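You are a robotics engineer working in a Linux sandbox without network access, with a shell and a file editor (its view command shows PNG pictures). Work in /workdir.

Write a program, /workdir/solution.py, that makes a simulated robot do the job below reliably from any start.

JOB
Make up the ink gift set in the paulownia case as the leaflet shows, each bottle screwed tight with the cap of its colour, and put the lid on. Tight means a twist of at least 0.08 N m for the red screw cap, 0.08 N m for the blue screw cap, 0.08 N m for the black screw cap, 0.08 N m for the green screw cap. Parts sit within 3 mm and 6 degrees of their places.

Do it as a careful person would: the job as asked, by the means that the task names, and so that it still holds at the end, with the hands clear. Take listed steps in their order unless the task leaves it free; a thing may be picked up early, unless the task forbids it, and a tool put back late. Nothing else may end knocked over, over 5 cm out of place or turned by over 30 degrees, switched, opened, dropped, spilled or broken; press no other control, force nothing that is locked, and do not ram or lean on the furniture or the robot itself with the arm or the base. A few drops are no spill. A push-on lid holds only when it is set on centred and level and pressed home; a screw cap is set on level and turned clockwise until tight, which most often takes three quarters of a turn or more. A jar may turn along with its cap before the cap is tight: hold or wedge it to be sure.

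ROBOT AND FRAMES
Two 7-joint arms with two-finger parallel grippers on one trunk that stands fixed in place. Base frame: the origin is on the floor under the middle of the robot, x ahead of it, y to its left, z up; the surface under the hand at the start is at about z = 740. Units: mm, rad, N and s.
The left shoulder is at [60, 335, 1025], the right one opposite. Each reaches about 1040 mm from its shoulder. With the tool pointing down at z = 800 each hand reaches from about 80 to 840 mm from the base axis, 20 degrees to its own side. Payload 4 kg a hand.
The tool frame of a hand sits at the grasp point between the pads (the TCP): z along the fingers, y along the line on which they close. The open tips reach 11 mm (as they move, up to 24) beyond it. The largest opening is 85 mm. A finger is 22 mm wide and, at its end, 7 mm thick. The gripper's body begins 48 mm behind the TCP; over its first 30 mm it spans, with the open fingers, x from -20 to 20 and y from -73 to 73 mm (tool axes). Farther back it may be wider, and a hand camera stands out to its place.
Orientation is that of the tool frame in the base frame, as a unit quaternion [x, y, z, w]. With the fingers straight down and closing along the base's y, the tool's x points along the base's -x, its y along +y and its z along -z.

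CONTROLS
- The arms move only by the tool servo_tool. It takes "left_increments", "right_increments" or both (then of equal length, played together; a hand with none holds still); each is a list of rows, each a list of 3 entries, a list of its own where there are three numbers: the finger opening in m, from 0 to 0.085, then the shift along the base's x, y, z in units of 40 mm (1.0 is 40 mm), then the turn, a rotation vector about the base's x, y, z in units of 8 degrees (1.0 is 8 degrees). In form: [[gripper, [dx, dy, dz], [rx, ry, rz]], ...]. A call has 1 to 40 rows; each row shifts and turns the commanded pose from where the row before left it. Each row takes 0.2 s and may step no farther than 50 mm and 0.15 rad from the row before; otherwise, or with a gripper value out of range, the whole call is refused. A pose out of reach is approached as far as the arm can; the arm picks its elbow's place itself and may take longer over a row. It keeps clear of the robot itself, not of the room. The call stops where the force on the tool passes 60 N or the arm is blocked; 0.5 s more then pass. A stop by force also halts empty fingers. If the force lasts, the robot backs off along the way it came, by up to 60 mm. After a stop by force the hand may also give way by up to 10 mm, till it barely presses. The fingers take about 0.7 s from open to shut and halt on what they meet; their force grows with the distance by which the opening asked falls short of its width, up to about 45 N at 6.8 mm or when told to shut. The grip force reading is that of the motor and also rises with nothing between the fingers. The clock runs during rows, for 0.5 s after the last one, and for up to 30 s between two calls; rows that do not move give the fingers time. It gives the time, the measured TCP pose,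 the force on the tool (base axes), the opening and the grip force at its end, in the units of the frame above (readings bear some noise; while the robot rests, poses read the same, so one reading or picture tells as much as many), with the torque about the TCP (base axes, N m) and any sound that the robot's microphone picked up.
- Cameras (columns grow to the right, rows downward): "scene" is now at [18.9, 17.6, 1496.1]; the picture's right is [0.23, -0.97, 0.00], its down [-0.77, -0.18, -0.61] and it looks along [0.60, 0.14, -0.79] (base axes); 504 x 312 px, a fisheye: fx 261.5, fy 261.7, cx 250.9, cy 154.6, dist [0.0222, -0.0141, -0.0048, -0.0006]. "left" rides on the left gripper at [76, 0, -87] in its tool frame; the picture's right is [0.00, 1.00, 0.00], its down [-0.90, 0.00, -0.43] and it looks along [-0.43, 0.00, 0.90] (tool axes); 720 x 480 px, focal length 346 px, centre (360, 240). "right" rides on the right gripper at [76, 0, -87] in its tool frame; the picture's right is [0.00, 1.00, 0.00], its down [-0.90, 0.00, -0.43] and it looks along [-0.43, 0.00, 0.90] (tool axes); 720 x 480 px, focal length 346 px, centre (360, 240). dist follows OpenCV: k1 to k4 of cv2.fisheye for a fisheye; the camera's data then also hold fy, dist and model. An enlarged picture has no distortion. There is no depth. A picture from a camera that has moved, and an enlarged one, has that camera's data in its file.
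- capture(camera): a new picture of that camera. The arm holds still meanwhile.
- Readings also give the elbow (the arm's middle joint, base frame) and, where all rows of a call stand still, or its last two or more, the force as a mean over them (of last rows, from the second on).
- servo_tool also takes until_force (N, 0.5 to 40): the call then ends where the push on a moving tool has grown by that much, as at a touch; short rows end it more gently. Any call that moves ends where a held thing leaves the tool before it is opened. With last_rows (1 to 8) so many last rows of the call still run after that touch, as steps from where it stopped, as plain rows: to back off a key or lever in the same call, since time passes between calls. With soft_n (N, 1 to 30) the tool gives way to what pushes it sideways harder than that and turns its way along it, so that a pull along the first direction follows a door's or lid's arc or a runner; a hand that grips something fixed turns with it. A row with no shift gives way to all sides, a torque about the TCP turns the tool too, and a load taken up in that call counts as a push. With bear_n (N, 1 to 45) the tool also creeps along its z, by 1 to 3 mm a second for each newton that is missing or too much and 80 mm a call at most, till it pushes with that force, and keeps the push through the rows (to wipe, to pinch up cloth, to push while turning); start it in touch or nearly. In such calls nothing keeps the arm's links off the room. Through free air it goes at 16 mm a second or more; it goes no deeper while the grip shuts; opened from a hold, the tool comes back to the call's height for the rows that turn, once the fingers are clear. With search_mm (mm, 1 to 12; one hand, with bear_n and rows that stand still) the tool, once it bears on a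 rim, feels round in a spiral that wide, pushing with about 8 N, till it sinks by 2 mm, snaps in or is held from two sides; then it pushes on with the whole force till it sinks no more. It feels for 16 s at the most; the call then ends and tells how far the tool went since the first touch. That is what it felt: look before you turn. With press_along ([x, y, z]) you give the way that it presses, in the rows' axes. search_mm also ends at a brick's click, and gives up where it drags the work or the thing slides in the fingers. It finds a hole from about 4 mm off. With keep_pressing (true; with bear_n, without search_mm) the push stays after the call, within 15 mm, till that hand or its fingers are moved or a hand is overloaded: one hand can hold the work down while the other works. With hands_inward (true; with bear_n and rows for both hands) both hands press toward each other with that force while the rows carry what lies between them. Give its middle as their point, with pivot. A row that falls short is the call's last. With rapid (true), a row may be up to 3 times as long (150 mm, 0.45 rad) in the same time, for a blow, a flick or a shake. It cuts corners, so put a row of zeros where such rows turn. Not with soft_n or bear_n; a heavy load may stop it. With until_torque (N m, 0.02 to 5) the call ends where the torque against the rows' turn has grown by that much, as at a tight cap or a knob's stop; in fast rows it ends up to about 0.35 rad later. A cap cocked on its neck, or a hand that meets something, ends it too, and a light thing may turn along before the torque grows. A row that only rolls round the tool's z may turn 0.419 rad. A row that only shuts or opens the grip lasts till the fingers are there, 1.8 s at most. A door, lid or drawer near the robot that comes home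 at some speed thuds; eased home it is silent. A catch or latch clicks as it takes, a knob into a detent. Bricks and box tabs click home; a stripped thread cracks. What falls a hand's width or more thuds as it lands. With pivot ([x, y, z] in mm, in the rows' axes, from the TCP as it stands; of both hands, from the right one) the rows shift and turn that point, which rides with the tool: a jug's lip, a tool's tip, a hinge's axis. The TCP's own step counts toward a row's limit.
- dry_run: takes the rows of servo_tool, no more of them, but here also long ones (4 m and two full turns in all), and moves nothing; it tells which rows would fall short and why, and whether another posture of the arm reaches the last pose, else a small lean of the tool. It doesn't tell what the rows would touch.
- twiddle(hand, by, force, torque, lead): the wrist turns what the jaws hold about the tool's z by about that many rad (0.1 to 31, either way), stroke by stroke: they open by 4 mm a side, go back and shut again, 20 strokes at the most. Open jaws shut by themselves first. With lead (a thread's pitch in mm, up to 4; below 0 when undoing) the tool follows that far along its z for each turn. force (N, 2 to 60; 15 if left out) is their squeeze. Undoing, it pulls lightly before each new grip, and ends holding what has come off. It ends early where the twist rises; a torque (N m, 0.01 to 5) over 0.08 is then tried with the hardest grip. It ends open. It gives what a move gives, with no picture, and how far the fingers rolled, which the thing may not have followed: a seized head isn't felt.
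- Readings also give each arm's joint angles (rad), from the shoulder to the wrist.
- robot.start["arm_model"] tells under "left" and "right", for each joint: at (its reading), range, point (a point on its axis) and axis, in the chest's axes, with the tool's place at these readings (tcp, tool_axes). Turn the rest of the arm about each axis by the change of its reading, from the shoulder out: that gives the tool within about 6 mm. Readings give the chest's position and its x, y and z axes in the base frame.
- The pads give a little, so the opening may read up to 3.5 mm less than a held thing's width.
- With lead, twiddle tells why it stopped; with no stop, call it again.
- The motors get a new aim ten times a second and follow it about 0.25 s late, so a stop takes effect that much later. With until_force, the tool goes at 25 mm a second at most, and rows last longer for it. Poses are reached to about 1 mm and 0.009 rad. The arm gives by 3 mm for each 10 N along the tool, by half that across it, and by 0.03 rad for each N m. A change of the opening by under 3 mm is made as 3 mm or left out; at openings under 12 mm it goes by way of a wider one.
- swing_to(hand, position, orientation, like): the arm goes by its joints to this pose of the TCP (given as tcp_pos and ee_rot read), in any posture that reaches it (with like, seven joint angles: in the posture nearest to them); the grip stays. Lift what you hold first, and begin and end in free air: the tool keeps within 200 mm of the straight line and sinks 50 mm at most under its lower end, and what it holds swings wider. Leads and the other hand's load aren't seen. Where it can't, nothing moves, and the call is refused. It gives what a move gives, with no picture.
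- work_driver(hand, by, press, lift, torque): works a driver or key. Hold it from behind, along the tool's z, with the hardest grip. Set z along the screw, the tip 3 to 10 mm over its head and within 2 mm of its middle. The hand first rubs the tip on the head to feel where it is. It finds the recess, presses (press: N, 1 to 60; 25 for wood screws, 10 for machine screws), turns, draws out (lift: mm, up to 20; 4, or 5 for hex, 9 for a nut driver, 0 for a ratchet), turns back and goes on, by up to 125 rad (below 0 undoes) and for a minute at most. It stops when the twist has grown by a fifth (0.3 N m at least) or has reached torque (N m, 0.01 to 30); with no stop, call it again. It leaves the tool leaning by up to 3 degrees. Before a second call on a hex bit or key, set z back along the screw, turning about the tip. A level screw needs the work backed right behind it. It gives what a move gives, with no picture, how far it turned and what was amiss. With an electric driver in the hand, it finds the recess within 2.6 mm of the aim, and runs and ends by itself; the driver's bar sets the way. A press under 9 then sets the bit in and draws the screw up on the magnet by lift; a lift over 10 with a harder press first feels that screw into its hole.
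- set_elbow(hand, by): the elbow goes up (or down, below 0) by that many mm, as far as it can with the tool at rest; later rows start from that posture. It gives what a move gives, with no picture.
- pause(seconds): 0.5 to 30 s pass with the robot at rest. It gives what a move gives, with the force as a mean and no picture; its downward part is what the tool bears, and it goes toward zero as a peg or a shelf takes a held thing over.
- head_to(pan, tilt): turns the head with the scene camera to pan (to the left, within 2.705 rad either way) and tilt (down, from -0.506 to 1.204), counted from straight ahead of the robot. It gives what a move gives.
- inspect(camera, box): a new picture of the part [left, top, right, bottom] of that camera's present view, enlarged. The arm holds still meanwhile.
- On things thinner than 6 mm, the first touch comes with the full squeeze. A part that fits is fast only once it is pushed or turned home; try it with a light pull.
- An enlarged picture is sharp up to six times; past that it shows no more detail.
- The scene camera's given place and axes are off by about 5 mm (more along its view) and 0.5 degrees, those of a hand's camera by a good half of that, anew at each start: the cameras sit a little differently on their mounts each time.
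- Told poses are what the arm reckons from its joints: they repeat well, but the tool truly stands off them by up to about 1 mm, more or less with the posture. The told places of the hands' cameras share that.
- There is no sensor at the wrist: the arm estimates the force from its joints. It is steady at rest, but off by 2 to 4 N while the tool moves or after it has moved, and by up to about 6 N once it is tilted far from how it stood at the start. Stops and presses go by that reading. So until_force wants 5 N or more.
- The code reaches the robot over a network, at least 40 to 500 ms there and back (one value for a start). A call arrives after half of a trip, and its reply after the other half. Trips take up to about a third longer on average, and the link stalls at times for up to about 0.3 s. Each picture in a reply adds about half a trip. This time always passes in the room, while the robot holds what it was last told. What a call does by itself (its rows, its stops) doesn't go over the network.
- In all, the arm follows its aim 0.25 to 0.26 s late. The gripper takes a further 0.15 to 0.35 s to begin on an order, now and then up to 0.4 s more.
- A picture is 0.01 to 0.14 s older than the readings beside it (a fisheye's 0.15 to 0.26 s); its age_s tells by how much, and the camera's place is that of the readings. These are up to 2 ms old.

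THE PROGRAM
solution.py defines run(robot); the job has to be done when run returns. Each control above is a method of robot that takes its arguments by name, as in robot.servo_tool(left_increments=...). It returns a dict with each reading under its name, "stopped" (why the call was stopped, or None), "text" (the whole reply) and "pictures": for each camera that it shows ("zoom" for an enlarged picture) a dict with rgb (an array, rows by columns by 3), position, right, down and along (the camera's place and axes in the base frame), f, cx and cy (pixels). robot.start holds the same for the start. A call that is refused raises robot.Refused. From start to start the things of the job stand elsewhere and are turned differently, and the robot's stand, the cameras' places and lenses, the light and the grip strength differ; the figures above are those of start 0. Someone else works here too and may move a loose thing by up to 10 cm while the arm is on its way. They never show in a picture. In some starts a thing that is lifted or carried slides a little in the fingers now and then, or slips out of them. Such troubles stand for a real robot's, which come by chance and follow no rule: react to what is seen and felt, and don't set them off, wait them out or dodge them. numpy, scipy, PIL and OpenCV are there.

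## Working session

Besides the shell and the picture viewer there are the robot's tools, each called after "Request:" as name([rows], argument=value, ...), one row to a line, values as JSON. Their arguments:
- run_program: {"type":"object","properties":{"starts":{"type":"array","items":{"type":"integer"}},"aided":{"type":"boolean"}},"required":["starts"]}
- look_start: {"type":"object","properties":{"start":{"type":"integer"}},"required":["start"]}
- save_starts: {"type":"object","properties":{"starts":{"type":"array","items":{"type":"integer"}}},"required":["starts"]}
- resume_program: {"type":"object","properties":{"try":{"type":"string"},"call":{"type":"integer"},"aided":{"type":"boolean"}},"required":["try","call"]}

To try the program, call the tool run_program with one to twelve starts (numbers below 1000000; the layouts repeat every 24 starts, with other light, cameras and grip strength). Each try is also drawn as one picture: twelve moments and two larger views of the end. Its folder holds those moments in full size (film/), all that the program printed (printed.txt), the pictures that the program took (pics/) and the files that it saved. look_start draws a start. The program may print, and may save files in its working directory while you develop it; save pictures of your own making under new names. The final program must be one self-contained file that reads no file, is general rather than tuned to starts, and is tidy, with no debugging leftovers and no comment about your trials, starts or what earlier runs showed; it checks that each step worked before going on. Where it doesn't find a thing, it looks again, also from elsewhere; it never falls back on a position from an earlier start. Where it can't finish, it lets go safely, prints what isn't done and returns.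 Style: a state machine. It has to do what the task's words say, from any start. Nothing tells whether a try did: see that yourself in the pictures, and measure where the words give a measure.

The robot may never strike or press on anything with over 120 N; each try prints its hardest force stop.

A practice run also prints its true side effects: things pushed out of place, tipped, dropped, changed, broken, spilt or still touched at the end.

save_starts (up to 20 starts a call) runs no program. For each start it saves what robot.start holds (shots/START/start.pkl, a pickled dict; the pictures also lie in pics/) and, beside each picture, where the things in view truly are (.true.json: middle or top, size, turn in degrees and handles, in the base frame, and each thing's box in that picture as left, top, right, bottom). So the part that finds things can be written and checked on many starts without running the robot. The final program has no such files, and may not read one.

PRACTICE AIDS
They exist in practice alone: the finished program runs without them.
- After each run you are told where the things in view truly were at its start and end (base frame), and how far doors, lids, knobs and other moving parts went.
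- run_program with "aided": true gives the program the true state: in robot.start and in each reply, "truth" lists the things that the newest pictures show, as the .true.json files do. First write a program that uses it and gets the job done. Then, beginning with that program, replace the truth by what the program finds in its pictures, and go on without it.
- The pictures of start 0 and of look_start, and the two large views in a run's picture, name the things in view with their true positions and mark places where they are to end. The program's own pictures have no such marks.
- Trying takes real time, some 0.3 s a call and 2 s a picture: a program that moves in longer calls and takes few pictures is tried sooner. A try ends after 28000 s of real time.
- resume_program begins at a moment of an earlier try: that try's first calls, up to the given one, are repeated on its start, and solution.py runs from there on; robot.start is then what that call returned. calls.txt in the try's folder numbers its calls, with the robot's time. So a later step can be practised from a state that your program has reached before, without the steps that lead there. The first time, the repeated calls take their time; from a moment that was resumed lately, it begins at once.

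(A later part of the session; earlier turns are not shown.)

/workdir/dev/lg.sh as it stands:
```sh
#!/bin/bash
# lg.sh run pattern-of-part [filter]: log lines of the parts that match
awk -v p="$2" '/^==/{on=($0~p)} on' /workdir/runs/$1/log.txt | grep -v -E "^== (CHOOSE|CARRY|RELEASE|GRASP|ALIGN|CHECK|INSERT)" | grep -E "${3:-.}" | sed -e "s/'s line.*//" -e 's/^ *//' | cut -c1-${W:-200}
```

```bash
cd /workdir; sed -n 331,600p src/70_job.py; cat dev/debug.py dev/x_drop.py dev/x_cfg.py
```

```text
            views.append(hand.look())
        trace("examine_extra", self, views)
        if part.kind is PEN or not self.scene.examine(part, [TableMap(view) for view in views]):
            return State.SEARCH
        self.tell_ends(views)
        off = inverse(self.scene.case.pose @ part.place) @ part.pose
        in_place = norm(off[:2, 3]) < 5 and off[2, 3] < part.kind.entry - 12 and tilt_of(off) < 10 * DEG
        return State.CHECK if in_place and not self.visits[State.PRESS] else State.GRASP

    def hand_over(self):
        """Passes a part that had fallen over to the other hand, which takes it the right way up."""
        giver = self.use(self.hand)
        offer, grasp = plan_handover(self.scene, giver, self.part, self.hold)
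        if grasp is None:
            return State.STAGE
        trace("note", "handover", giver.posture(offer), grasp.hand.posture(grasp.tool))
        self.travel(offer)
        self.part.pose = offer @ self.hold
        taken = self.take(grasp, slack(4, 6))
        if taken:
            giver.let_go(giver.width + FINGER_ROOM, 60)
        self.use(self.hand)
        return State.PRESENT if taken and grasp.direct else State.STAGE

    def find_case(self):
        """Takes the hand out of the head's view, and looks for the case."""
        hand = self.use(self.hand)
        self.travel(shifted(hand.aim, (380, 380 * hand.side, TABLE + 150) - hand.aim[:3, 3]))
        self.part.pose = None if self.hold is None else hand.pose @ self.hold
        if not self.scene.locate_case([TableMap(self.head.look(self.scene.case.position, 620))]):
            return State.FIND_CASE
        trace("note", "case", self.scene.case.pose)
        return State.CHECK if self.hold is None else State.PRESENT

    def finish(self):
        """Lets go of what is still held, in its place or on the table, and clears the hands."""
        if self.hold is not None:
            off = carry(inverse(self.scene.case.pose @ self.part.place), (self.hand.pose @ self.hold)[:3, 3])
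            if norm(off) < self.part.kind.entry:
                self.let_go(8)
            else:
                self.set_down()
        self.use(None)
        return State.DONE

    # ------------------------------------------------------------ moving

    def use(self, hand):
        """Makes this the working hand, with the other one parked."""
        if self.holder:
            holder, self.holder = self.holder, None
            holder.move(shifted(holder.aim, 45 * UP), pace=12, rest=2)
            holder.aim = holder.pose.copy()
        for other in sorted(self.hands, key=lambda other: -other.side * other.pose[1, 3]):
            if other is not hand:
                other.park()
        self.hand = hand
        return hand

    def use_nearer(self, point):
        return self.use(min(self.hands, key=lambda hand: norm(hand.shoulder - point)))

    def travel(self, goal, grip=None, hand=None):
        """Takes a hand, else the working one, to the goal: over the things and round the leaflet."""
        hand = hand or self.hand
        hand.grip = hand.grip if grip is None else grip
        hold = self.hold if hand is self.hand else None
        bodies = [(hand_shape(hand.grip), np.eye(4)), *([] if hold is None else [(self.part.shape, hold)])]
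        below = max(pose[2, 3] - carry(pose @ offset, shape.hull())[:, 2].min()
                    for pose in hand.route(goal, TABLE)[::4] for shape, offset in bodies)
        leaflet = [thing for thing in self.scene.others() if thing.kind is LEAFLET]
        for route in bent_routes(self.scene, hand, hand.route(goal, CARRY_HEIGHT + below), self.part, hold):
            if all(clearance(shape, pose @ offset, leaflet) > 15
                   for pose in route[2:-3] for shape, offset in bodies):
                break
        hand.follow(route, ROW_SHIFT if hold is None else 30)

    def take(self, grasp, play=level_slack(3, 2)):
        """Looks at the part once more from close by, and grips it. Tells whether it is held."""
        hand, stand = grasp.hand, self.stand()
        planned = stand.pose
        near = hand.pulled_in(grasp.tool @ frame((0, 0, -grasp.depth - 30)))
        self.travel(near, grasp.width + FINGER_ROOM, hand)
        if not self.scene.refine(stand, hand.look(), play):
            return False
        tool = stand.pose @ inverse(planned) @ grasp.tool
        hand.move_exactly(tool @ frame((0, 0, -grasp.depth - 3)))
        if not (hand.move(tool, pace=8, rest=2, until_force=12) and hand.close_on(grasp.width)):
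            trace("note", "NOT TAKEN", hand.opening, hand.force, inverse(hand.pose) @ tool)
            hand.let_go(grasp.width + FINGER_ROOM, grasp.depth + 10)
            return False
        off = inverse(hand.pose) @ tool
        trace("note", "closed", hand.opening, hand.force, off)
        self.hand, self.hold = hand, frame(off[:3, 3] * (1, 0, 1), rotvec_of(off) * (0, 1, 0)) @ grasp.hold
        return True

    def take_cap(self, yaw):
        tool, hold = usual_grip(CAP, 0, yaw - yaw_of(self.part.pose))
        return self.take(Grasp(self.hand, self.part.pose @ tool, hold, CAP.width, CAP.depth()))

    def let_go(self, room):
        hand = self.hand
        self.part.pose, self.hold = hand.pose @ self.hold, None
        hand.let_go(hand.width + room)

    def set_down(self):
        """Sets the held part on a free spot, as nearly upright as the hand may lean for it."""
        pose = pointing_down((0, 0, 0), heading(self.hand.aim)) @ self.hold
        righting = min(tilt_of(pose), 30 * DEG) if tilt_of(pose) < 60 * DEG else 0
        spot = free_spot(self.scene, self.part, frame(rotvec=unit(np.cross(pose[:3, 2], UP)) * righting) @ pose)
        tool = spot @ inverse(self.hold)
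        self.travel(shifted(tool, 40 * UP))
        self.hand.move(shifted(tool, -6 * UP), pace=4, until_force=7)
        trace("note", "staged", self.hand.pose @ self.hold, self.hand.force)
        self.let_go(FINGER_ROOM)

    def bear(self, depth):
        """Aims that far below where the tool is held up; the arm's give makes 1.2 N of each mm."""
        hand = self.hand
        deeper = depth - (hand.pose[2, 3] - hand.aim[2, 3])
        hand.move(shifted(hand.aim, deeper * (hand.inward(hand.aim[:3, 3]) / 15 - UP)), pace=4, rest=2)

    def helix(self, turn):
        """Poses that turn the held cap clockwise by that angle, following the thread."""
        aim = self.hand.aim
        return [shifted(turned(aim, -angle * UP, (aim @ self.hold)[:3, 3]), -angle / (2 * np.pi) * LEAD * UP)
                for angle in np.linspace(0, turn, int(abs(turn) / 0.07) + 2)[1:]]

    def tool_at(self, height):
        """The tool pose that holds the part so high over its place."""
        return shifted(self.target, height * UP) @ inverse(self.hold)

    def height(self):
        """How far the highest corner of the held part is above where it belongs."""
        hull = self.part.shape.hull()
        return (carry(inverse(self.target) @ self.hand.pose @ self.hold, hull) - hull)[:, 2].max()

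    def enter(self):
        """Tries the place, and then spots around it, until the part goes in."""
        hand, above = self.hand, self.part.kind.entry + 3
        hand.move_exactly(self.tool_at(above), 5)
        for miss in PECKS:
            hand.move(shifted(self.tool_at(above), (*miss, 0)), pace=4)
            if self.dip(np.r_[miss, 0]):
                return True
            hand.make_up_error()
        return False

    def dip(self, miss):
        """Lowers the part bit by bit until it is well in, with one wiggle where it is held up."""
        hand, kind = self.hand, self.part.kind
        enough, wiggled = max(kind.entry - 6, kind.drop + 2.5), False
        for _ in range(8):
            goal = max(min(self.height(), kind.entry) - 3.5, kind.drop)
            hand.move(shifted(self.tool_at(goal), miss), pace=2, rest=2)
            if kind in (LONG_DIVIDER, BED, LID):
                self.sight(SLIDES[:2])
            trace("where", "dip")
            if self.height() > max(goal + 1.5, enough):
                if wiggled:
                    break
                self.wiggle(shifted(hand.aim, (hand.pose[2, 3] - hand.aim[2, 3] - 1.5) * UP), 1.1)
                wiggled = True
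                trace("where", "wiggled")
            if self.height() <= enough:
                return True
        return False

    def wiggle(self, tool, radius):
        """Rubs the part round in small circles, turning it a little to and fro."""
        poses = []
        twist = radius / max(norm(self.part.shape.hull()[:, :2]).max(), 40)
        for angle in np.arange(16) * np.pi / 4:
            pose = shifted(tool, radius * np.array([np.cos(angle), np.sin(angle), 0]))
            poses.append(turned(pose, UP * twist * np.sin(1.5 * angle), pose[:3, 3]))
        self.hand.play(poses + [tool] * 3)

    # ------------------------------------------------------------ measuring

    def stand(self):
        """What is looked for to find the part: the glass pen is found by its rest."""
        return self.scene.rest if self.part.kind is PEN else self.part

    def overview(self):
        return [TableMap(self.head.look(np.array([570, y, TABLE]), 720)) for y in (350, -350, 0)]

    def tour(self):
        """Yields maps from each hand's camera, taken all over its side of the table."""
        for hand, (x, y) in itertools.product(self.hands, ((400, 400), (400, 100), (660, 100), (660, 400))):
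            self.use(hand)
            self.travel(viewpoint(hand, np.array([x, y * hand.side, TABLE]), np.pi, 230), grip=85)
            yield TableMap(hand.look())

    def tell_ends(self, views):
        """Settles which way round the bed or the lid lies."""
        part = self.part
        if part.kind is BED:
            self.scene.orient(part, views)
        if part.kind is LID and sum(brand_evidence(view, part.pose) for view in views) < 0:
            part.pose = part.pose @ HALF_TURN

    def views(self):
        """Pictures of the case from the working hand and from the head."""
        return self.hand.look(), self.head.look(self.scene.case.position + 30 * UP, 335)

    def anchor(self, views, held):
        """Measures the case, in the end by the first view alone, and sets the other views by it."""
        case, pivot = self.scene.case, self.hand.pose
        others = [*self.scene.solids(case, self.part), *held]
        rough, share = fit(case.shape, case.pose, views, slack((7, 7, 1.5), (0.2, 0.2, 4)), pivot, others)
        trace("note", "rough", float(share))
        if share < 0.55:
            raise CaseMoved
        here, share = fit(case.shape, rough, views[:1], slack(1.5, (0.2, 0.2, 0.5)), pivot, others)
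        trace("anchor", views[0], case, here, share, others, pivot)
        for view in views[1:]:
            register(view, case.shape, here, others)
        ends = borne_out([Match(views[-1], CASE_ENDS, here, 2, others)], here)
        trace("note", "ends", float(ends))
        if ends < 0.6:
            raise CaseMoved
        self.target = here @ self.part.place
        self.scene.move_case(here)

    def sight(self, slides):
        """Measures the case and how the part sits in the fingers. Gives the head's view."""
        part, hand = self.part, self.hand
        pose, pads = hand.pose @ self.hold, hand.pose @ frame((0, 0, 15))
        views = self.views()
        if part.kind is not LID:
            self.anchor(views, [(part.shape, pose)])
        others = self.scene.solids(part)
        if part.kind is not PEN:
            fits = []
            for rank, (doubt, play) in enumerate(slides):
                tipping = 0.05 if part.kind is CAP and rank < 2 else 1
                spinning = 1 if part.kind is BOTTLE else 0.1
                seen, share = fit(part.shape, pose, views, play * (1, 1, 1, 1, tipping, spinning), pads, others)
                trace("inhand", views, part, pose, seen, share, others, pads)
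                fits.append((seen, share - doubt))
            pose = max(fits, key=lambda result: result[1])[0]
            self.hold = inverse(hand.pose) @ pose
        if part.kind is LID and self.height() > LID.entry - 2:
            register(views[1], part.shape, pose, others)
            self.anchor(views[1:], [(part.shape, pose)])
        return views[1]


def run(robot):
    Job(robot).run()


# ======== development only
import pickle as _pk, traceback as _tb
np.set_printoptions(precision=2, suppress=True, linewidth=200)
_log = open('log.txt', 'w', buffering=1)
_S = dict(n=0, calls=0, clock=0, truth=None)
def _six(p): return np.r_[p[:3, 3], rotvec_of(p) / DEG]
def _fmt(x):
    if isinstance(x, np.ndarray):
        if x.shape == (4, 4): x = _six(x)
        return '[' + ' '.join('%.2f' % v if abs(v) < 10 else '%.1f' % v for v in x) + ']'
    return '%.2f' % x if isinstance(x, float) else str(x)
def _say(*a): print(*map(_fmt, a), file=_log)
def _draw(tag, v, shape, pose, others):
    im = (255 * (np.clip(v.image[:, :, ::-1], 0, 255) / 255.) ** 0.75).astype(np.uint8).copy()
    m = Match(v, shape, pose, 2, others); px = v.project(carry(pose, m.points)); ok = m.found.copy(); ok[m.found] = np.abs(m.errors(pose)) < 1
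    for u, o in zip(px, ok): cv2.circle(im, tuple(int(round(x * 16)) for x in u), 12, (0, 255, 0) if o else (0, 0, 255), -1, cv2.LINE_AA, 4)
    _S['n'] += 1; name = 'd%03d_%s.jpg' % (_S['n'], tag.replace(' ', '')); cv2.imwrite(name, im); return name[:4]
def _truth(pose, shape):
    if not _S['truth']: return ''
    h = shape.hull(); c = carry(pose, (h.min(0) + h.max(0)) / 2)
    t = min(_S['truth'], key=lambda t: norm(np.array(t['centre']) - c))
    return 'T:' + _fmt(c - t['centre']) + ' yaw %.1f tilt %s' % (wrap(yaw_of(pose) - t['yaw'] * DEG) / DEG, t.get('tilt'))
_dumpf = open('fits.pkl', 'wb')
_View0 = View.__init__
def _View1(s, *a): _View0(s, *a); s.call = _S['calls']
View.__init__ = _View1
def _plain(o): return [(sh.boxes, sh.cylinders, p) for sh, p in o]
def _dump(tag, name, vs, guess, pose, others, pivot=None):
    _pk.dump(dict(tag=tag, name=name, views=[(v.call, v.pose, _plain(v.hiders)) for v in vs], guess=guess, pose=pose, others=_plain(others), pivot=pivot, truth=_S['truth']), _dumpf); _dumpf.flush()
def trace(tag, *a):
    if tag == 'refine': _dump(tag, a[0].name, [a[1]], a[2], a[3], a[5])
    if tag == 'anchor': _dump(tag, 'case', [a[0]], a[1].pose, a[2], a[4], a[5])
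    if tag in ('inhand', 'seated'): _dump(tag, a[1].name, a[0], a[2], a[3], a[5], *a[6:])
    if tag == 'state':
        job, st = a; _S['job'] = job; _say('==', st.name, job.part.name if job.part else '', 'call', _S['calls'], 't', int(_S['clock']))
        _pk.dump(dict(things=[(t.pose, t.packed) for t in job.scene.things], hands=[(h.camera_error, h.aim, h.grip) for h in job.hands], flags=[(h.loaded, h.parked) for h in job.hands], widths=[h.width for h in job.hands], visits={k.name: v for k, v in job.visits.items()}, holder=job.holder and job.holder.name, tight=job.tight, head=job.head.camera_error,
                      hand=job.hand and job.hand.name, part=job.part and job.part.name, state=st.name, extra={k: v for k, v in vars(job).items() if isinstance(v, np.ndarray)}, moved=_S.get('moved')), open('state%03d.pkl' % _S['calls'], 'wb'))
        if 'HOOK' in globals(): HOOK(job, st)
    elif tag == 'note': _say('  ', *a)
    elif tag == 'text': _say('  ', ' / '.join(l for l in a[0]['text'].split('\n') if not l.startswith(('left_', 'right_', 'chest', 'head', 'clock', 'left joints', 'right joints'))).replace('the force on the tool changed by as much as was asked; the commanded pose now lies on the row', 'FORCE'))
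    elif tag == 'play':
        hand, n, opt, r = a
        if r['stopped'] or 'stopped' in r['text'] or 'short' in r['text'] or 'sound' in r['text'] or 'heard' in r['text']: trace('text', r)
    elif tag == 'locate': _say('   locate', a[0].name, *['%.2f/%.2f %s' % (f[1], f[2], _fmt(f[3][:2, 3])) for f in a[1][:2]], _truth(a[1][0][3], a[0].shape) if a[1] else '')
    elif tag == 'refine':
        th, v, g, p, s, o = a; _say('   refine', inverse(g) @ p, float(s), _truth(p, th.shape), _draw('refine', v, th.shape, p, o))
    elif tag == 'examine_extra':
        job, vs = a; hv = job.head.look(job.part.position, 400); trace('truth')
        _pk.dump(dict(tag='examine', name=job.part.name, views=[(v.call, v.pose, _plain(v.hiders)) for v in [*vs, hv]], guess=job.part.pose, pose=job.part.pose, others=_plain(job.scene.solids(job.part)), things=[(t.pose, t.packed) for t in job.scene.things], pivot=None, truth=_S['truth']), _dumpf); _dumpf.flush()
    elif tag == 'examine':
        th, vs, p, s, w, o = a
        if w > 0: _say('   examine', float(s), int(w), p[:3, 3], 'tilt %.0f' % (tilt_of(p) / DEG), _truth(p, th.shape), _draw('examine', vs[-1], th.shape, p, o))
    elif tag == 'orient': _say('   orient', *[float(f[1]) for f in a[1]])
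    elif tag == 'anchor':
        v, case, p, s, o, tool = a; piv = upright(*tool[:2, 3], TABLE + 30); _say('   anchor', inverse(piv) @ p @ inverse(case.pose) @ piv, float(s), _draw('anchor', v, case.shape, p, o))
    elif tag in ('inhand', 'seated'):
        vs, part, g, p, s, o = a[:6]; pads = a[6] if tag == 'inhand' else g
        _say('   ' + tag, inverse(pads) @ p @ inverse(g) @ pads, float(s), _truth(p, part.shape), [_draw(tag, v, part.shape, p, o) for v in vs][0])
    elif tag == 'turn':
        free, sunk, h, signs = a
        if signs or sunk > 0.9: _say('   turn', free, float(sunk), float(h.room_clockwise()), h.pose[:3, 3], h.force[2], h.torque[2], signs, 'other', _S['reply'][('left' if h.side < 0 else 'right') + '_ft_force'])
    elif tag == 'swing':
        h, r = a; j = np.array(r[h.name + '_joint angles'])
        if abs(h.joints[2]) > 0.95 or abs(j[2]) > 0.3: _say('   swing', h.name, np.array(h.joints), j)
        if r['stopped'] or 'stopped' in r['text'] or 'short' in r['text']: trace('text', r)
    elif tag == 'where':
        j = _S['job']; _say('  ', a[0], j.height(), inverse(j.target) @ j.hand.pose @ j.hold, j.hand.force, j.hand.torque)
    elif tag == 'truth':
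        job = _S['job']; key = job.part.name.rstrip(' 1234').split()
        for t in _S['truth'] or []:
            if all(k in t['name'] for k in key): _say('   TRUTH', t['name'], t['centre'], t['yaw'], t.get('tilt'))
class _Spy:
    def __init__(s, r): s.r = r
    def __getattr__(s, k):
        f = getattr(s.r, k)
        if k in ('start', 'Refused'): return f
        def g(**kw):
            r = f(**kw); _S['calls'] += 1; _S['clock'] = r.get('clock', _S['clock'])
            if 'left_tcp_pos' in r:
                _S['moved'] = _S['calls']; _S['reply'] = r; wide = max(r['left_elbow'][1], -r['right_elbow'][1])
                if wide > max(_S.get('wide', 0), 520): _S['wide'] = wide; _say('   WIDE', r['left_elbow'], r['right_elbow'])
            if r.get('truth'): _S['truth'] = r['truth'] if isinstance(r['truth'], list) else r['truth'].get('things')
            return r
        return g
_run = run
def run(robot):
    try: _run(_Spy(robot))
    except Exception: _say(_tb.format_exc())

# practice only: opens the fingers on the way, to stand in for a slip
_follow0 = Hand.follow; _dropped = collections.Counter()
def _follow1(hand, route, pace=ROW_SHIFT):
    job = _S.get('job')
    if 'rng' not in _S: _S['rng'] = np.random.default_rng(int(abs(hand.robot.start['left_tcp_pos'][0]) * 10) + SEED)
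    rng = _S['rng']
    if not (hand.loaded and not _dropped[job.part.name]): return _follow0(hand, route, pace)
    _dropped[job.part.name] += 1
    if rng.random() >= CHANCE(job.part.name): return _follow0(hand, route, pace)
    up = len(paced([hand.aim, route[0]], pace)) - 1
    poses = paced([hand.aim, *route[:-1]], pace); poses += poses[-1:] * 3
    k = min(int(rng.integers(max(up - 1, 0), len(poses) - 4)), 36); rows = []
    for i, pose in enumerate(poses[:k + 3]):
        shift = np.round(pose[:3, 3] - hand.aim[:3, 3], 1); turn = rotvec_of(pose @ inverse(hand.aim))
        rows.append([(hand.grip if i < k else hand.width + 9) / 1000, (shift / 40).tolist(), (turn / (8 * DEG)).tolist()])
        hand.aim = frame(hand.aim[:3, 3] + shift, rotvec_of(pose))
    hand.loaded = False; hand.grip = hand.width + 9
    r = hand.robot.servo_tool(**{hand.name + '_increments': rows}); hand.take_in(r); trace('text', r)
    raise Slip
Hand.follow = _follow1
_skipped = set()
def _choose(job):
    job.visits.clear(); job.tight = 0
    job.part = next((p for p in job.scene.parts if not p.packed and p.name not in _skipped and WANT(p.name)), None)
    return State.FIND if job.part else State.FINISH
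Job.choose = _choose
def _skip(job):
    _say('   SKIPPED'); _skipped.add(job.part.name)
    if job.hold is not None: job.set_down()
    return State.CHOOSE
_finish0, _search0, _examine0 = Job.finish, Job.search, Job.examine
Job.finish = lambda job: _skip(job) if job.part else _finish0(job)
Job.search = lambda job: _skip(job) if job.visits[State.SEARCH] > 1 or job.part.kind is PEN and not PENOK else _search0(job)
Job.examine = lambda job: _skip(job) if job.visits[State.EXAMINE] > 4 else _examine0(job)
Job.sweep = _skip
SEED = 0; PENOK = False
CHANCE = lambda name: 1.0 if name in ('long divider', 'pen bed', 'pen', 'cup', 'lid') else 0.5
WANT = lambda name: not name.startswith(('green'))
_screw0 = Job.screw
def _screw1(job):
    state = _screw0(job); job.let_go(8); return job.pack()
Job.screw = _screw1
```

```bash
cd /workdir; dev/sum.sh 022_start2 | cut -c1-190 | grep -v SLIP
```

```text
#### 022_start24
  long divider EXAMINE@70 TRUTH long divider [618.0, 21.0, 742.0] -89.00 90
  long divider GRASP@92 NOT TAKEN 23.20 [-1.20 -0.10 9.00] [-0.59 -0.57 4.11 0.33 -0.46 -0.37]
  long divider EXAMINE@102 TRUTH long divider [643.0, 23.0, 742.0] -91.00 90
  long divider GRASP@121 NOT TAKEN 34.40 [-0.90 -1.30 6.80] [-0.66 -2.63 4.41 0.49 -0.04 0.32]
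  long divider EXAMINE@133 TRUTH long divider [669.0, 26.0, 742.0] -86.00 90
  long divider FIND_CASE@185 case [585.8 -43.0 740.0 -0.00 -0.00 -92.4]
  short divider 2 EXAMINE@269 TRUTH short divider [569.0, 29.0, 760.0] -2.00 0
  short divider 2 EXAMINE@269 TRUTH short divider [677.0, 324.0, 768.0] -6.00 16
  short divider 2 EXAMINE@269 TRUTH short divider [664.0, 265.0, 763.0] -7.00 0
  short divider 2 EXAMINE@269 TRUTH short divider [657.0, 205.0, 763.0] -7.00 0
  short divider 2 GRASP@286 NOT TAKEN 23.60 [-6.90 -0.40 11.3] [-0.70 -0.44 7.16 -0.22 -0.05 -0.07]
  short divider 2 EXAMINE@298 TRUTH short divider [569.0, 29.0, 760.0] -2.00 0
  short divider 2 EXAMINE@298 TRUTH short divider [677.0, 324.0, 768.0] -6.00 16
  short divider 2 EXAMINE@298 TRUTH short divider [664.0, 265.0, 763.0] -7.00 0
  short divider 2 EXAMINE@298 TRUTH short divider [657.0, 205.0, 763.0] -7.00 0
  short divider 2 GRASP@312 NOT TAKEN 46.10 [-1.80 -0.60 0.80] [-0.31 -0.39 15.0 -0.15 -0.14 0.07]
  short divider 2 EXAMINE@322 TRUTH short divider [569.0, 29.0, 760.0] -2.00 0
  short divider 2 EXAMINE@322 TRUTH short divider [677.0, 324.0, 768.0] -6.00 15
  short divider 2 EXAMINE@322 TRUTH short divider [664.0, 265.0, 763.0] -7.00 0
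  short divider 2 EXAMINE@322 TRUTH short divider [657.0, 205.0, 763.0] -7.00 0
  short divider 2 GRASP@336 NOT TAKEN 60.80 [-3.40 0.30 3.10] [-0.34 -1.18 13.5 0.55 -0.11 0.26]
  short divider 2 EXAMINE@346 TRUTH short divider [569.0, 29.0, 760.0] -2.00 0
  short divider 2 EXAMINE@346 TRUTH short divider [677.0, 324.0, 768.0] -6.00 15
  short divider 2 EXAMINE@346 TRUTH short divider [664.0, 265.0, 763.0] -7.00 0
  short divider 2 EXAMINE@346 TRUTH short divider [657.0, 205.0, 763.0] -7.00 0
  short divider 4 EXAMINE@418 TRUTH short divider [571.0, 29.0, 760.0] -2.00 0
  short divider 4 EXAMINE@418 TRUTH short divider [677.0, 325.0, 768.0] -6.00 15
  short divider 4 EXAMINE@418 TRUTH short divider [567.0, -69.0, 760.0] -2.00 0
  short divider 4 EXAMINE@418 TRUTH short divider [656.0, 206.0, 763.0] -7.00 0
  short divider 4 EXAMINE@437 TRUTH short divider [571.0, 29.0, 760.0] -2.00 0
  short divider 4 EXAMINE@437 TRUTH short divider [677.0, 325.0, 768.0] -6.00 15
  short divider 4 EXAMINE@437 TRUTH short divider [567.0, -69.0, 760.0] -2.00 0
  short divider 4 EXAMINE@437 TRUTH short divider [656.0, 206.0, 763.0] -7.00 0
  short divider 4 GRASP@453 NOT TAKEN 54.70 [-1.70 0.50 5.60] [-3.14 2.66 8.07 -0.71 -0.17 0.18]
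  short divider 4 EXAMINE@461 TRUTH short divider [571.0, 29.0, 760.0] -2.00 0
  short divider 4 EXAMINE@461 TRUTH short divider [676.0, 325.0, 768.0] -7.00 15
  short divider 4 EXAMINE@461 TRUTH short divider [567.0, -69.0, 760.0] -2.00 0
  short divider 4 EXAMINE@461 TRUTH short divider [656.0, 206.0, 763.0] -7.00 0
  pen bed EXAMINE@528 TRUTH flocked pen bed [562.0, -391.0, 752.0] -137.00 0
  pen EXAMINE@593 TRUTH flocked pen bed [615.0, -46.0, 757.0] -93.00 0
  pen EXAMINE@593 TRUTH gift glass pen [723.0, -26.0, 760.0] -109.00 86
  red bottle EXAMINE@623 TRUTH square red ink bottle [557.0, 196.0, 765.0] -12.00 0
  blue bottle EXAMINE@709 TRUTH square blue ink bottle [461.0, -54.0, 765.0] 142.00 0
  black bottle EXAMINE@790 TRUTH square black ink bottle [694.0, 12.0, 761.0] -1.00 90
  black bottle EXAMINE@809 TRUTH square black ink bottle [694.0, 12.0, 761.0] -1.00 90
  black bottle EXAMINE@842 TRUTH square black ink bottle [694.0, 12.0, 761.0] -1.00 90
  black bottle EXAMINE@862 TRUTH square black ink bottle [694.0, 12.0, 761.0] -1.00 90
  blue cap PRESENT@928 heard: thud / stops so far: 1, the hardest at 65 N
  blue cap EXAMINE@929 TRUTH blue screw cap [429.0, -1.0, 749.0] -150.00 178
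  blue cap STAGE@968 heard: thud / stops so far: 1, the hardest at 65 N / stopped in row 4 (right hand): the held thing left the tool; the commanded pose is now the measured one
  blue cap EXAMINE@972 TRUTH blue screw cap [436.0, 33.0, 749.0] 60.00 177
  cup EXAMINE@1120 TRUTH porcelain rinse cup [451.0, -181.0, 764.0] 101.00 0
  lid EXAMINE@1179 TRUTH paulownia case lid [537.0, -343.0, 766.0] 74.00 0
  lid FIND_CASE@1314 case [595.9 -44.9 740.0 -0.00 -0.00 -92.8]
  lid FIND_CASE@1358 case [596.9 -44.7 740.0 -0.00 -0.00 -92.1]
  lid ALIGN@1367 anchor [0.42 -3.68 0.44 -0.00 0.04 -0.06] 0.86 d471
  lid FIND_CASE@1371 case [596.8 -44.7 740.0 -0.00 -0.00 -92.1]
  lid FIND_CASE@1419 case [597.5 -44.7 740.0 -0.00 -0.00 -92.1]
  lid FIND_CASE@1462 case [598.7 -44.7 740.0 -0.00 -0.00 -91.4]
  lid EXAMINE@1580 TRUTH paulownia case lid [430.0, -2.0, 766.0] -90.00 0
  lid INSERT@1615 anchor [2.99 3.84 0.79 -0.00 -0.04 0.24] 0.77 d679
  lid FIND_CASE@1649 case [602.1 -43.9 740.0 -0.00 -0.00 -90.0]
  lid EXAMINE@1694 TRUTH paulownia case lid [416.0, -303.0, 766.0] -88.00 0
   long divider: grasp4 present3 examine3 hand_over1 find_case1 | short divider 1: wig2 | short divider 2: grasp5 examine5 | short divider 4: grasp4 present2 examine3 | pen bed: grasp2 prese
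#### 022_start25
  long divider EXAMINE@67 TRUTH long divider [627.0, 12.0, 743.0] -89.00 90
  long divider GRASP@88 NOT TAKEN 78.30 [-1.30 -3.10 8.60] [-4.61 -3.59 -8.24 2.75 -0.13 -0.03]
  long divider EXAMINE@97 TRUTH long divider [641.0, 13.0, 743.0] -88.00 90
  long divider GRASP@117 NOT TAKEN 54.80 [-1.80 -0.90 10.1] [-0.84 -0.36 3.30 0.41 -0.17 -0.03]
  long divider EXAMINE@128 TRUTH long divider [665.0, 15.0, 743.0] -80.00 90
  long divider GRASP@147 stops so far: 1 / stopped in row 3 (right hand): the arm was blocked (hand on something outside); the commanded pose is now the measured one
  long divider GRASP@147 NOT TAKEN 46.40 [1.70 -0.90 -0.50] [-1.18 -4.17 18.3 -0.53 -0.38 0.22]
  long divider EXAMINE@159 TRUTH long divider [665.0, 15.0, 743.0] -80.00 90
  long divider GRASP@178 stops so far: 2 / stopped in row 3 (right hand): the arm was blocked (hand on something outside); the commanded pose is now the measured one
  long divider GRASP@178 NOT TAKEN 46.40 [-0.20 -1.80 4.30] [-0.83 -3.40 19.8 -0.93 -0.40 0.02]
  short divider 1 FIND_CASE@207 case [588.2 -51.7 740.0 0.00 0.00 -80.1]
  short divider 2 EXAMINE@261 TRUTH short divider [558.0, 17.0, 760.0] 10.00 0
  short divider 2 EXAMINE@261 TRUTH short divider [627.0, 182.0, 742.0] -5.00 90
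  short divider 2 EXAMINE@261 TRUTH short divider [699.0, 148.0, 763.0] 4.00 0
  short divider 2 EXAMINE@261 TRUTH short divider [703.0, 88.0, 763.0] 4.00 0
  short divider 2 EXAMINE@404 TRUTH short divider [558.0, 17.0, 760.0] 10.00 0
  short divider 2 EXAMINE@404 TRUTH short divider [480.0, 83.0, 742.0] -8.00 90
  short divider 2 EXAMINE@404 TRUTH short divider [699.0, 148.0, 763.0] 4.00 0
  short divider 2 EXAMINE@404 TRUTH short divider [703.0, 88.0, 763.0] 4.00 0
  short divider 3 EXAMINE@477 TRUTH short divider [558.0, 17.0, 760.0] 10.00 0
  short divider 3 EXAMINE@477 TRUTH short divider [433.0, 14.0, 742.0] -7.00 90
  short divider 3 EXAMINE@477 TRUTH short divider [514.0, 98.0, 742.0] -16.00 90
  short divider 3 EXAMINE@477 TRUTH short divider [703.0, 88.0, 763.0] 4.00 0
  short divider 4 EXAMINE@560 TRUTH short divider [557.0, 17.0, 760.0] 10.00 0
  short divider 4 EXAMINE@560 TRUTH short divider [433.0, 14.0, 742.0] -7.00 90
  short divider 4 EXAMINE@560 TRUTH short divider [574.0, -79.0, 760.0] 10.00 0
  short divider 4 EXAMINE@560 TRUTH short divider [476.0, 5.0, 755.0] -81.00 0
  short divider 4 GRASP@579 NOT TAKEN 42.80 [-2.10 -0.20 9.70] [-1.84 4.80 8.82 -0.93 -0.33 0.27]
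  short divider 4 EXAMINE@589 TRUTH short divider [557.0, 17.0, 760.0] 10.00 0
  short divider 4 EXAMINE@589 TRUTH short divider [574.0, -79.0, 760.0] 10.00 0
  short divider 4 EXAMINE@589 TRUTH short divider [476.0, 5.0, 755.0] -81.00 0
  short divider 4 GRASP@603 NOT TAKEN 42.40 [-1.80 -0.90 13.1] [-7.52 2.43 8.78 -0.43 -0.82 -0.02]
  short divider 4 EXAMINE@613 TRUTH short divider [557.0, 17.0, 760.0] 10.00 0
  short divider 4 EXAMINE@613 TRUTH short divider [574.0, -79.0, 760.0] 10.00 0
  short divider 4 EXAMINE@613 TRUTH short divider [476.0, 5.0, 755.0] -81.00 0
  short divider 4 GRASP@627 NOT TAKEN 42.80 [-0.40 -0.40 7.40] [-4.67 0.03 6.73 -0.04 -0.66 0.14]
  short divider 4 EXAMINE@637 TRUTH short divider [557.0, 17.0, 760.0] 10.00 0
  short divider 4 EXAMINE@637 TRUTH short divider [433.0, 14.0, 742.0] -7.00 90
  short divider 4 EXAMINE@637 TRUTH short divider [574.0, -79.0, 760.0] 10.00 0
  short divider 4 EXAMINE@637 TRUTH short divider [476.0, 5.0, 755.0] -81.00 0
  short divider 4 CHECK@714 anchor [4.77 1.43 -0.34 0.09 0.02 0.38] 0.91 d126
  short divider 4 CHECK@723 anchor [4.22 1.08 -0.40 0.07 0.02 0.29] 0.91 d131
  short divider 4 CHECK@732 anchor [4.97 1.66 -0.40 0.07 0.01 0.24] 0.91 d136
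  pen bed EXAMINE@775 TRUTH flocked pen bed [517.0, -228.0, 752.0] -82.00 0
  pen bed FIND_CASE@1043 case [592.9 -40.5 740.0 0.00 0.00 -78.5]
  pen bed FIND_CASE@1223 case [581.2 -26.4 740.0 0.00 0.00 -78.0]
  pen PRESENT@1413 heard: thud / stops so far: 2
  pen EXAMINE@1414 TRUTH flocked pen bed [409.0, 121.0, 755.0] -80.00 1
  pen EXAMINE@1414 TRUTH gift glass pen [610.0, -22.0, 749.0] -76.00 88
  red bottle EXAMINE@1445 TRUTH square red ink bottle [552.0, 54.0, 775.0] -122.00 0
  red bottle FIND_CASE@1476 case [574.5 -9.53 740.0 0.00 0.00 -77.9]
  red bottle CHECK@1511 anchor [-5.70 0.38 -0.54 -0.01 0.06 0.24] 0.82 d686
  red bottle EXAMINE@1564 TRUTH square red ink bottle [535.0, 82.0, 774.0] -78.00 11
  blue cap EXAMINE@2184 TRUTH blue screw cap [468.0, 0.0, 751.0] 55.00 167
  black cap EXAMINE@2296 TRUTH black screw cap [472.0, -101.0, 748.0] 56.00 0
  black cap PRESENT@2321 anchor [-7.81 4.70 -0.64 0.10 0.06 0.02] 0.84 d108
  cup EXAMINE@2729 TRUTH porcelain rinse cup [438.0, -130.0, 760.0] -77.00 88
  cup PRESENT@2789 anchor [-5.01 -2.83 -0.32 -0.00 0.06 -0.89] 0.69 d119
  lid EXAMINE@2826 TRUTH paulownia case lid [667.0, -333.0, 766.0] -70.00 0
  lid FIND_CASE@2867 case [559.2 0.60 740.0 0.00 0.00 -78.0]
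   long divider: grasp5 examine5 | short divider 1: present2 find_case1 | short divider 2: find9 grasp11 search1 examine2 hand_over7 stage7 | short divider 3: grasp2 present2 examine1 hand_o
#### 022_start26
  long divider EXAMINE@65 TRUTH long divider [654.0, 81.0, 755.0] -88.00 0
  short divider 2 EXAMINE@166 TRUTH short divider [530.0, 123.0, 760.0] 0.00 0
  short divider 2 EXAMINE@166 TRUTH short divider [464.0, 218.0, 755.0] -91.00 0
  short divider 2 EXAMINE@166 TRUTH short divider [643.0, 317.0, 763.0] 8.00 0
  short divider 2 EXAMINE@166 TRUTH short divider [652.0, 257.0, 763.0] 8.00 0
  short divider 3 EXAMINE@228 TRUTH short divider [531.0, 123.0, 760.0] 0.00 0
  short divider 3 EXAMINE@228 TRUTH short divider [531.0, 73.0, 760.0] 0.00 0
  short divider 3 EXAMINE@228 TRUTH short divider [484.0, 249.0, 742.0] -26.00 90
  short divider 3 EXAMINE@228 TRUTH short divider [652.0, 257.0, 763.0] 8.00 0
  pen bed EXAMINE@449 TRUTH flocked pen bed [600.0, 4.0, 788.0] -144.00 8
  pen GRASP@491 NOT TAKEN 0.00 [0.50 1.30 0.10] [-0.37 0.05 -0.15 0.08 0.08 -0.02]
  red bottle EXAMINE@514 TRUTH square red ink bottle [467.0, 182.0, 761.0] 103.00 90
  blue cap PRESENT@673 anchor [-4.24 3.73 -0.76 0.25 -0.09 -4.38] 0.65 d169
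  black cap EXAMINE@725 TRUTH black screw cap [384.0, -275.0, 748.0] 170.00 180
  black cap HAND_OVER@750 the right upper arm leant on something, up to 52 N / stops so far: 1 / stopped in row 4 (right hand): the arm was blocked; the commanded pose is now the measured on
  black cap HAND_OVER@750 INTERRUPTED Blocked()
  black cap HAND_OVER@764 the right upper arm leant on something, up to 24 N / stops so far: 2 / stopped in row 2 (right hand): the arm was blocked; the commanded pose is now the measured on
  black cap HAND_OVER@764 INTERRUPTED Blocked()
  cup EXAMINE@829 TRUTH porcelain rinse cup [351.0, -40.0, 764.0] 104.00 0
  cup FIND_CASE@871 case [561.6 56.0 740.0 0.00 0.00 -88.2]
  cup FIND_CASE@1095 case [564.9 51.8 740.0 0.00 0.00 -87.0]
  lid EXAMINE@1271 TRUTH paulownia case lid [488.0, -164.0, 766.0] -47.00 0
  lid FIND_CASE@1354  / stops so far: 4, the hardest at 60 N / stopped in row 15 (right hand): the arm was blocked (upper arm on something outside); the commanded pose is now the measured on
  lid FIND_CASE@1354 INTERRUPTED Blocked()
  lid FIND_CASE@1355 N / stops so far: 5, the hardest at 60 N / stopped in row 5 (right hand): the arm was blocked (upper arm on something outside); the commanded pose is now the measured on
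  lid FIND_CASE@1355 INTERRUPTED Blocked()
  lid FIND_CASE@1356 N / stops so far: 6, the hardest at 60 N / stopped in row 7 (right hand): the arm was blocked (upper arm on something outside); the commanded pose is now the measured on
  lid FIND_CASE@1356 INTERRUPTED Blocked()
  lid FIND_CASE@1357 case [571.3 32.7 740.0 0.00 0.00 -86.8]
  lid FIND_CASE@1389  N / stops so far: 8, the hardest at 60 N / stopped in row 20 (right hand): the arm was blocked (forearm on something outside); the commanded pose is now the measured on
  lid FIND_CASE@1389 INTERRUPTED Blocked()
  lid FIND_CASE@1390 0 N / stops so far: 9, the hardest at 60 N / stopped in row 4 (right hand): the arm was blocked (forearm on something outside); the commanded pose is now the measured on
  lid FIND_CASE@1390 INTERRUPTED Blocked()
  lid FIND_CASE@1391 f base, trunk or arm so far: 80 N / stops so far: 10, the hardest at 60 N / stopped in row 3 (right hand): the arm was blocked; the commanded pose is now the measured on
  lid FIND_CASE@1391 INTERRUPTED Blocked()
  lid FIND_CASE@1392  N / stops so far: 11, the hardest at 60 N / stopped in row 3 (right hand): the arm was blocked (forearm on something outside); the commanded pose is now the measured on
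  lid FIND_CASE@1392 INTERRUPTED Blocked()
  lid FIND_CASE@1393  N / stops so far: 12, the hardest at 60 N / stopped in row 3 (right hand): the arm was blocked (forearm on something outside); the commanded pose is now the measured on
  lid FIND_CASE@1393 INTERRUPTED Blocked()
  lid FIND_CASE@1394  N / stops so far: 13, the hardest at 60 N / stopped in row 3 (right hand): the arm was blocked (forearm on something outside); the commanded pose is now the measured on
  lid FIND_CASE@1394 INTERRUPTED Blocked()
  lid FINISH@1395 f base, trunk or arm so far: 80 N / stops so far: 14, the hardest at 60 N / stopped in row 3 (right hand): the arm was blocked; the commanded pose is now the measured one
  lid FINISH@1395 INTERRUPTED Blocked()
   long divider: grasp2 present2 examine1 | short divider 2: grasp2 present2 examine1 | short divider 3: grasp11 examine1 hand_over9 stage9 | pen bed: find2 examine1 search2 | pen: search1 |
#### 022_start27
  long divider EXAMINE@65 TRUTH long divider [746.0, 228.0, 793.0] -95.00 0
  short divider 1 GRASP@95 NOT TAKEN 20.70 [-0.30 -2.30 3.10] [0.04 -0.41 21.2 -0.02 -0.46 -0.41]
  short divider 3 EXAMINE@145 TRUTH short divider [766.0, 333.0, 763.0] -6.00 0
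  short divider 3 EXAMINE@145 TRUTH short divider [761.0, 273.0, 763.0] -6.00 0
  short divider 3 EXAMINE@145 TRUTH short divider [755.0, 214.0, 763.0] -6.00 0
  short divider 3 EXAMINE@145 TRUTH short divider [748.0, 154.0, 763.0] -6.00 0
  short divider 4 GRASP@164 NOT TAKEN 21.20 [-1.20 1.10 3.40] [-0.58 -0.26 20.9 -0.12 -0.11 0.18]
  short divider 4 GRASP@185 NOT TAKEN 21.60 [-0.90 0.00 3.10] [-0.00 0.27 20.9 -0.25 -0.33 0.00]
  pen bed EXAMINE@209 TRUTH flocked pen bed [587.0, -154.0, 784.0] -101.00 14
  pen EXAMINE@250 TRUTH flocked pen bed [587.0, -154.0, 784.0] -101.00 14
  pen EXAMINE@250 TRUTH gift glass pen [678.0, -29.0, 744.0] 96.00 88
  red bottle EXAMINE@282 TRUTH square red ink bottle [438.0, 78.0, 765.0] -151.00 0
  blue bottle EXAMINE@352 TRUTH square blue ink bottle [497.0, 119.0, 765.0] 160.00 0
  black bottle EXAMINE@419 TRUTH square black ink bottle [427.0, 252.0, 765.0] -178.00 0
  blue cap EXAMINE@590 TRUTH blue screw cap [485.0, -113.0, 748.0] -36.00 0
  cup EXAMINE@693 TRUTH porcelain rinse cup [533.0, -343.0, 760.0] -37.00 88
  cup PRESENT@779 anchor [3.40 -6.26 0.78 -0.08 0.04 0.66] 0.72 d212
  cup FIND_CASE@784 case [599.3 -64.0 740.0 0.00 0.00 -89.0]
  lid EXAMINE@830 TRUTH paulownia case lid [646.0, -119.0, 813.0] -127.00 13
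  lid EXAMINE@854 TRUTH paulownia case lid [646.0, -119.0, 813.0] -127.00 13
   long divider: find2 grasp2 examine1 search2 | short divider 1: find2 search2 | short divider 2: find2 search2 | short divider 3: search2 examine1 | short divider 4: find2 grasp2 search2 |
#### 022_start28
  long divider EXAMINE@67 TRUTH long divider [568.0, -22.0, 778.0] -89.00 8
  long divider FIND_CASE@103 case [561.4 -44.4 740.0 -0.00 -0.00 -91.1]
  pen bed EXAMINE@306 TRUTH flocked pen bed [447.0, -279.0, 757.0] -86.00 90
  pen GRASP@405 NOT TAKEN 22.80 [1.20 -2.30 0.70] [-0.53 -1.18 12.8 -0.09 0.24 0.25]
  cup EXAMINE@692 TRUTH porcelain rinse cup [539.0, -209.0, 764.0] 22.00 0
  lid EXAMINE@750 TRUTH paulownia case lid [606.0, -82.0, 805.0] -100.00 27
  lid EXAMINE@772 TRUTH paulownia case lid [606.0, -82.0, 805.0] -100.00 27
   long divider: grasp2 present3 examine1 find_case1 | pen bed: grasp3 present2 examine1 hand_over1 stage1 | pen: search1 | blue cap: stage1 | cup: grasp2 present2 examine1 | lid: examine2 s
#### 022_start29
  long divider EXAMINE@69 TRUTH long divider [691.0, 174.0, 762.0] -94.00 90
  short divider 3 EXAMINE@230 TRUTH short divider [527.0, 174.0, 760.0] 0.00 0
  short divider 3 EXAMINE@230 TRUTH short divider [526.0, 125.0, 760.0] 0.00 0
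  short divider 3 EXAMINE@230 TRUTH short divider [375.0, 252.0, 755.0] -87.00 0
  short divider 3 EXAMINE@230 TRUTH short divider [662.0, 309.0, 763.0] -5.00 0
  pen bed EXAMINE@330 TRUTH flocked pen bed [566.0, -174.0, 752.0] -136.00 0
  pen EXAMINE@397 TRUTH flocked pen bed [572.0, 100.0, 757.0] -90.00 0
  pen EXAMINE@397 TRUTH gift glass pen [619.0, 92.0, 744.0] -175.00 88
  cup EXAMINE@704 TRUTH porcelain rinse cup [323.0, -41.0, 760.0] -2.00 88
  lid EXAMINE@811 TRUTH paulownia case lid [433.0, -150.0, 766.0] -13.00 0
  lid EXAMINE@937 TRUTH paulownia case lid [555.0, 106.0, 797.0] -90.00 3
   long divider: grasp2 present2 examine1 hand_over1 | short divider 3: grasp2 present2 examine1 | pen bed: grasp2 present2 examine1 | pen: examine1 search1 | blue bottle: stage1 | cup: gras
```

```bash
cd /workdir; for s in 24 25 26 29 30 32 33 34 35; do echo "## $s: $(grep -E '^== .* lid ' runs/022_start$s/log.txt | awk '{printf "%s ", substr($2,1,6)}')"; done; W=130 dev/lg.sh 022_start30 ' lid ' | head -60
```

```text
## 24: FIND GRASP STAGE EXAMIN GRASP PRESEN ALIGN INSERT PRESEN ALIGN INSERT FIND_C PRESEN ALIGN INSERT FIND_C PRESEN ALIGN FIND_C PRESEN ALIGN INSERT FIND_C PRESEN ALIGN INSERT FIND_C PRESEN ALIGN INSERT STAGE FIND GRASP EXAMIN GRASP PRESEN ALIGN INSERT FIND_C PRESEN ALIGN INSERT FIND_C EXAMIN GRASP PRESEN ALIGN INSERT RELEAS CHECK PRESS CHOOSE 
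## 25: FIND GRASP PRESEN EXAMIN GRASP PRESEN ALIGN INSERT FIND_C PRESEN ALIGN INSERT RELEAS CHECK PRESS CHOOSE 
## 26: FIND GRASP PRESEN EXAMIN GRASP PRESEN ALIGN INSERT FIND_C FIND_C FIND_C FIND_C PRESEN ALIGN INSERT FIND_C FIND_C FIND_C FIND_C FIND_C FIND_C FIND_C FINISH FINISH CHOOSE 
## 29: FIND GRASP STAGE EXAMIN GRASP PRESEN ALIGN INSERT RELEAS CHECK PRESS CHECK PRESS CHECK PRESS CHECK PRESS CHECK PRESS CHECK PRESS CHECK PRESS CHECK SEARCH EXAMIN GRASP SEARCH CHOOSE 
## 30: FIND GRASP STAGE EXAMIN GRASP PRESEN ALIGN FIND_C PRESEN ALIGN INSERT PRESEN ALIGN INSERT FIND_C PRESEN ALIGN INSERT PRESEN ALIGN FIND_C PRESEN ALIGN INSERT STAGE FIND GRASP PRESEN ALIGN FIND_C PRESEN ALIGN INSERT FIND_C PRESEN ALIGN INSERT FIND_C PRESEN ALIGN FIND_C PRESEN FINISH CHOOSE 
## 32: FIND GRASP STAGE EXAMIN GRASP EXAMIN GRASP SEARCH FIND GRASP PRESEN ALIGN INSERT PRESEN ALIGN INSERT STAGE FIND SEARCH CHOOSE 
## 33: FIND GRASP PRESEN EXAMIN GRASP PRESEN FIND_C PRESEN ALIGN FIND_C PRESEN ALIGN INSERT PRESEN ALIGN INSERT FIND_C PRESEN ALIGN INSERT FIND_C PRESEN ALIGN FIND_C PRESEN ALIGN INSERT FIND_C PRESEN ALIGN INSERT FIND_C PRESEN ALIGN FIND_C PRESEN FINISH CHOOSE 
## 34: FIND GRASP STAGE EXAMIN GRASP PRESEN ALIGN INSERT RELEAS CHECK PRESS CHOOSE 
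## 35: FIND GRASP PRESEN EXAMIN GRASP PRESEN ALIGN INSERT RELEAS CHECK PRESS CHOOSE 
== FIND lid call 974 t 1681
locate lid 0.70/0.91 [793.2 -306.3] 0.36/0.37 [837.3 -219.4] T:[0.24 -0.31 0.69] yaw -179.8 tilt 0
grasp right [792.1 -307.8 805.9] -116.75 [-1.00 6.00 0.00] False
refine [1.30 0.30 0.02 -0.01 0.00 0.06] 0.91 T:[-0.07 -1.61 0.71] yaw 0.3 tilt 0 d282
closed 16.10 [-0.90 -0.20 1.50] [0.02 0.12 -0.10 -0.18 -0.10 -0.18]
== STAGE lid call 986 t 1702

SLIP [557.0 -249.3 813.3 0.36 -0.80 -116.9]
== EXAMINE lid call 987 t 1706
TRUTH paulownia case lid [611.0, -270.0, 766.0] -120.00 0
examine 0.90 341 [612.0 -270.3 740.7] tilt 0 T:[0.98 -0.28 0.71] yaw -0.1 tilt 0 d283
examine 0.99 221 [612.0 -270.1 778.8] tilt 180 T:[1.07 -0.17 -13.2] yaw 7.9 tilt 0 d284
grasp right [611.9 -270.3 804.7] -120.14 [-0.13 0.08 -0.00] True
refine [2.72 0.25 0.12 -0.01 0.00 0.10] 0.92 T:[-0.16 -2.76 0.82] yaw -0.0 tilt 0 d285
closed 16.10 [1.10 0.80 1.20] [0.32 0.09 0.43 -0.12 0.08 -0.22]
== PRESENT lid call 1011 t 1747
inhand [1.15 0.37 -0.21 0.05 0.14 0.01] 0.65 T:[0.77 -1.53 1.03] yaw 0.0 tilt 0 d286
inhand [2.45 0.37 -0.17 0.07 0.06 0.04] 0.81 T:[0.78 -0.26 0.99] yaw -0.0 tilt 0 d288
inhand [2.45 0.37 -0.18 0.07 0.06 0.05] 0.81 T:[0.78 -0.26 1.00] yaw -0.0 tilt 0 d290
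register [-0.10 0.66 -0.71 0.02 0.01 -0.02] 0.86
rough 0.91
anchor [0.28 0.12 0.57 0.03 0.01 -0.12] 0.91 d292
ends 0.96
front 1.00
inhand [-0.09 0.28 0.22 0.05 0.02 0.02] 0.83 T:[0.34 0.15 1.37] yaw -0.0 tilt 0 d293
inhand [-0.11 0.30 0.25 0.05 0.03 0.02] 0.83 T:[0.35 0.14 1.34] yaw -0.0 tilt 0 d295
register [-0.09 0.67 -0.79 0.03 0.01 -0.02] 0.86
rough 0.77
anchor [2.48 -0.25 0.43 0.01 -0.03 0.15] 0.76 d297
ends 0.58
== FIND_CASE lid call 1020 t 1758
locate case 0.82/0.69 [556.7 102.0] 0.47/0.40 [554.3 -0.88] T:[-3.28 -0.01 -1.83] yaw -0.3 tilt 180
case [556.7 102.0 740.0 -0.00 -0.00 -91.3]
== PRESENT lid call 1024 t 1766
inhand [-0.68 0.15 -0.61 0.11 0.08 0.04] 0.80 T:[0.67 -0.09 0.40] yaw -0.1 tilt 0 d298
inhand [-0.86 0.14 -0.83 0.03 0.15 0.10] 0.80 T:[0.68 -0.24 0.63] yaw -0.1 tilt 0 d300
inhand [-0.73 0.09 -0.75 0.09 0.04 0.11] 0.81 T:[0.61 -0.15 0.54] yaw -0.2 tilt 0 d302
register [0.01 0.75 -0.70 0.02 0.02 -0.06] 0.88
rough 0.87
anchor [-0.28 0.36 0.63 0.02 0.01 0.13] 0.87 d304
ends 0.95
front 1.00
inhand [0.60 -0.11 0.21 -0.02 -0.05 -0.05] 0.81 T:[0.48 -0.11 1.39] yaw -0.4 tilt 0 d305
inhand [0.62 -0.08 0.27 -0.01 -0.03 -0.10] 0.82 T:[0.50 -0.09 1.33] yaw -0.3 tilt 0 d307
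register [-0.16 0.62 -0.71 0.04 -0.00 0.00] 0.86
rough 0.93
anchor [0.21 -0.13 0.50 0.02 0.01 -0.00] 0.93 d309
ends 0.97
inhand [0.16 -0.09 -0.01 0.03 -0.01 -0.02] 0.81 T:[0.78 -0.05 0.99] yaw -0.3 tilt 0 d310
inhand [0.18 -0.09 0.01 0.03 -0.00 -0.04] 0.81 T:[0.78 -0.04 0.98] yaw -0.3 tilt 0 d312
register [-0.18 0.72 -0.82 0.03 0.00 -0.01] 0.86
rough 0.97
anchor [0.02 -0.04 0.24 0.01 -0.02 0.06] 0.97 d314
ends 0.99
dip 7.21 [-0.82 0.07 6.75 -0.10 0.17 -0.22] [0.10 0.60 6.20] [-0.10 0.35 0.16]
wiggled 4.98 [0.27 -0.39 4.74 -0.26 0.00 -0.23] [0.70 -0.50 0.10] [0.28 0.28 -0.04]
inhand [0.19 0.30 0.20 0.03 -0.01 0.00] 0.81 T:[0.81 -0.62 0.90] yaw -0.3 tilt 0 d315
inhand [0.23 0.30 0.25 0.05 -0.03 -0.00] 0.82 T:[0.80 -0.58 0.84] yaw -0.3 tilt 0 d317
dip 4.52 [-0.29 -0.02 3.65 -0.37 0.23 -0.23] [-0.10 -1.10 3.60] [0.24 0.33 0.04]
inhand [-0.23 -0.18 -0.13 0.05 -0.04 -0.03] 0.82 T:[0.59 0.32 0.61] yaw 0.2 tilt 0 d319
```

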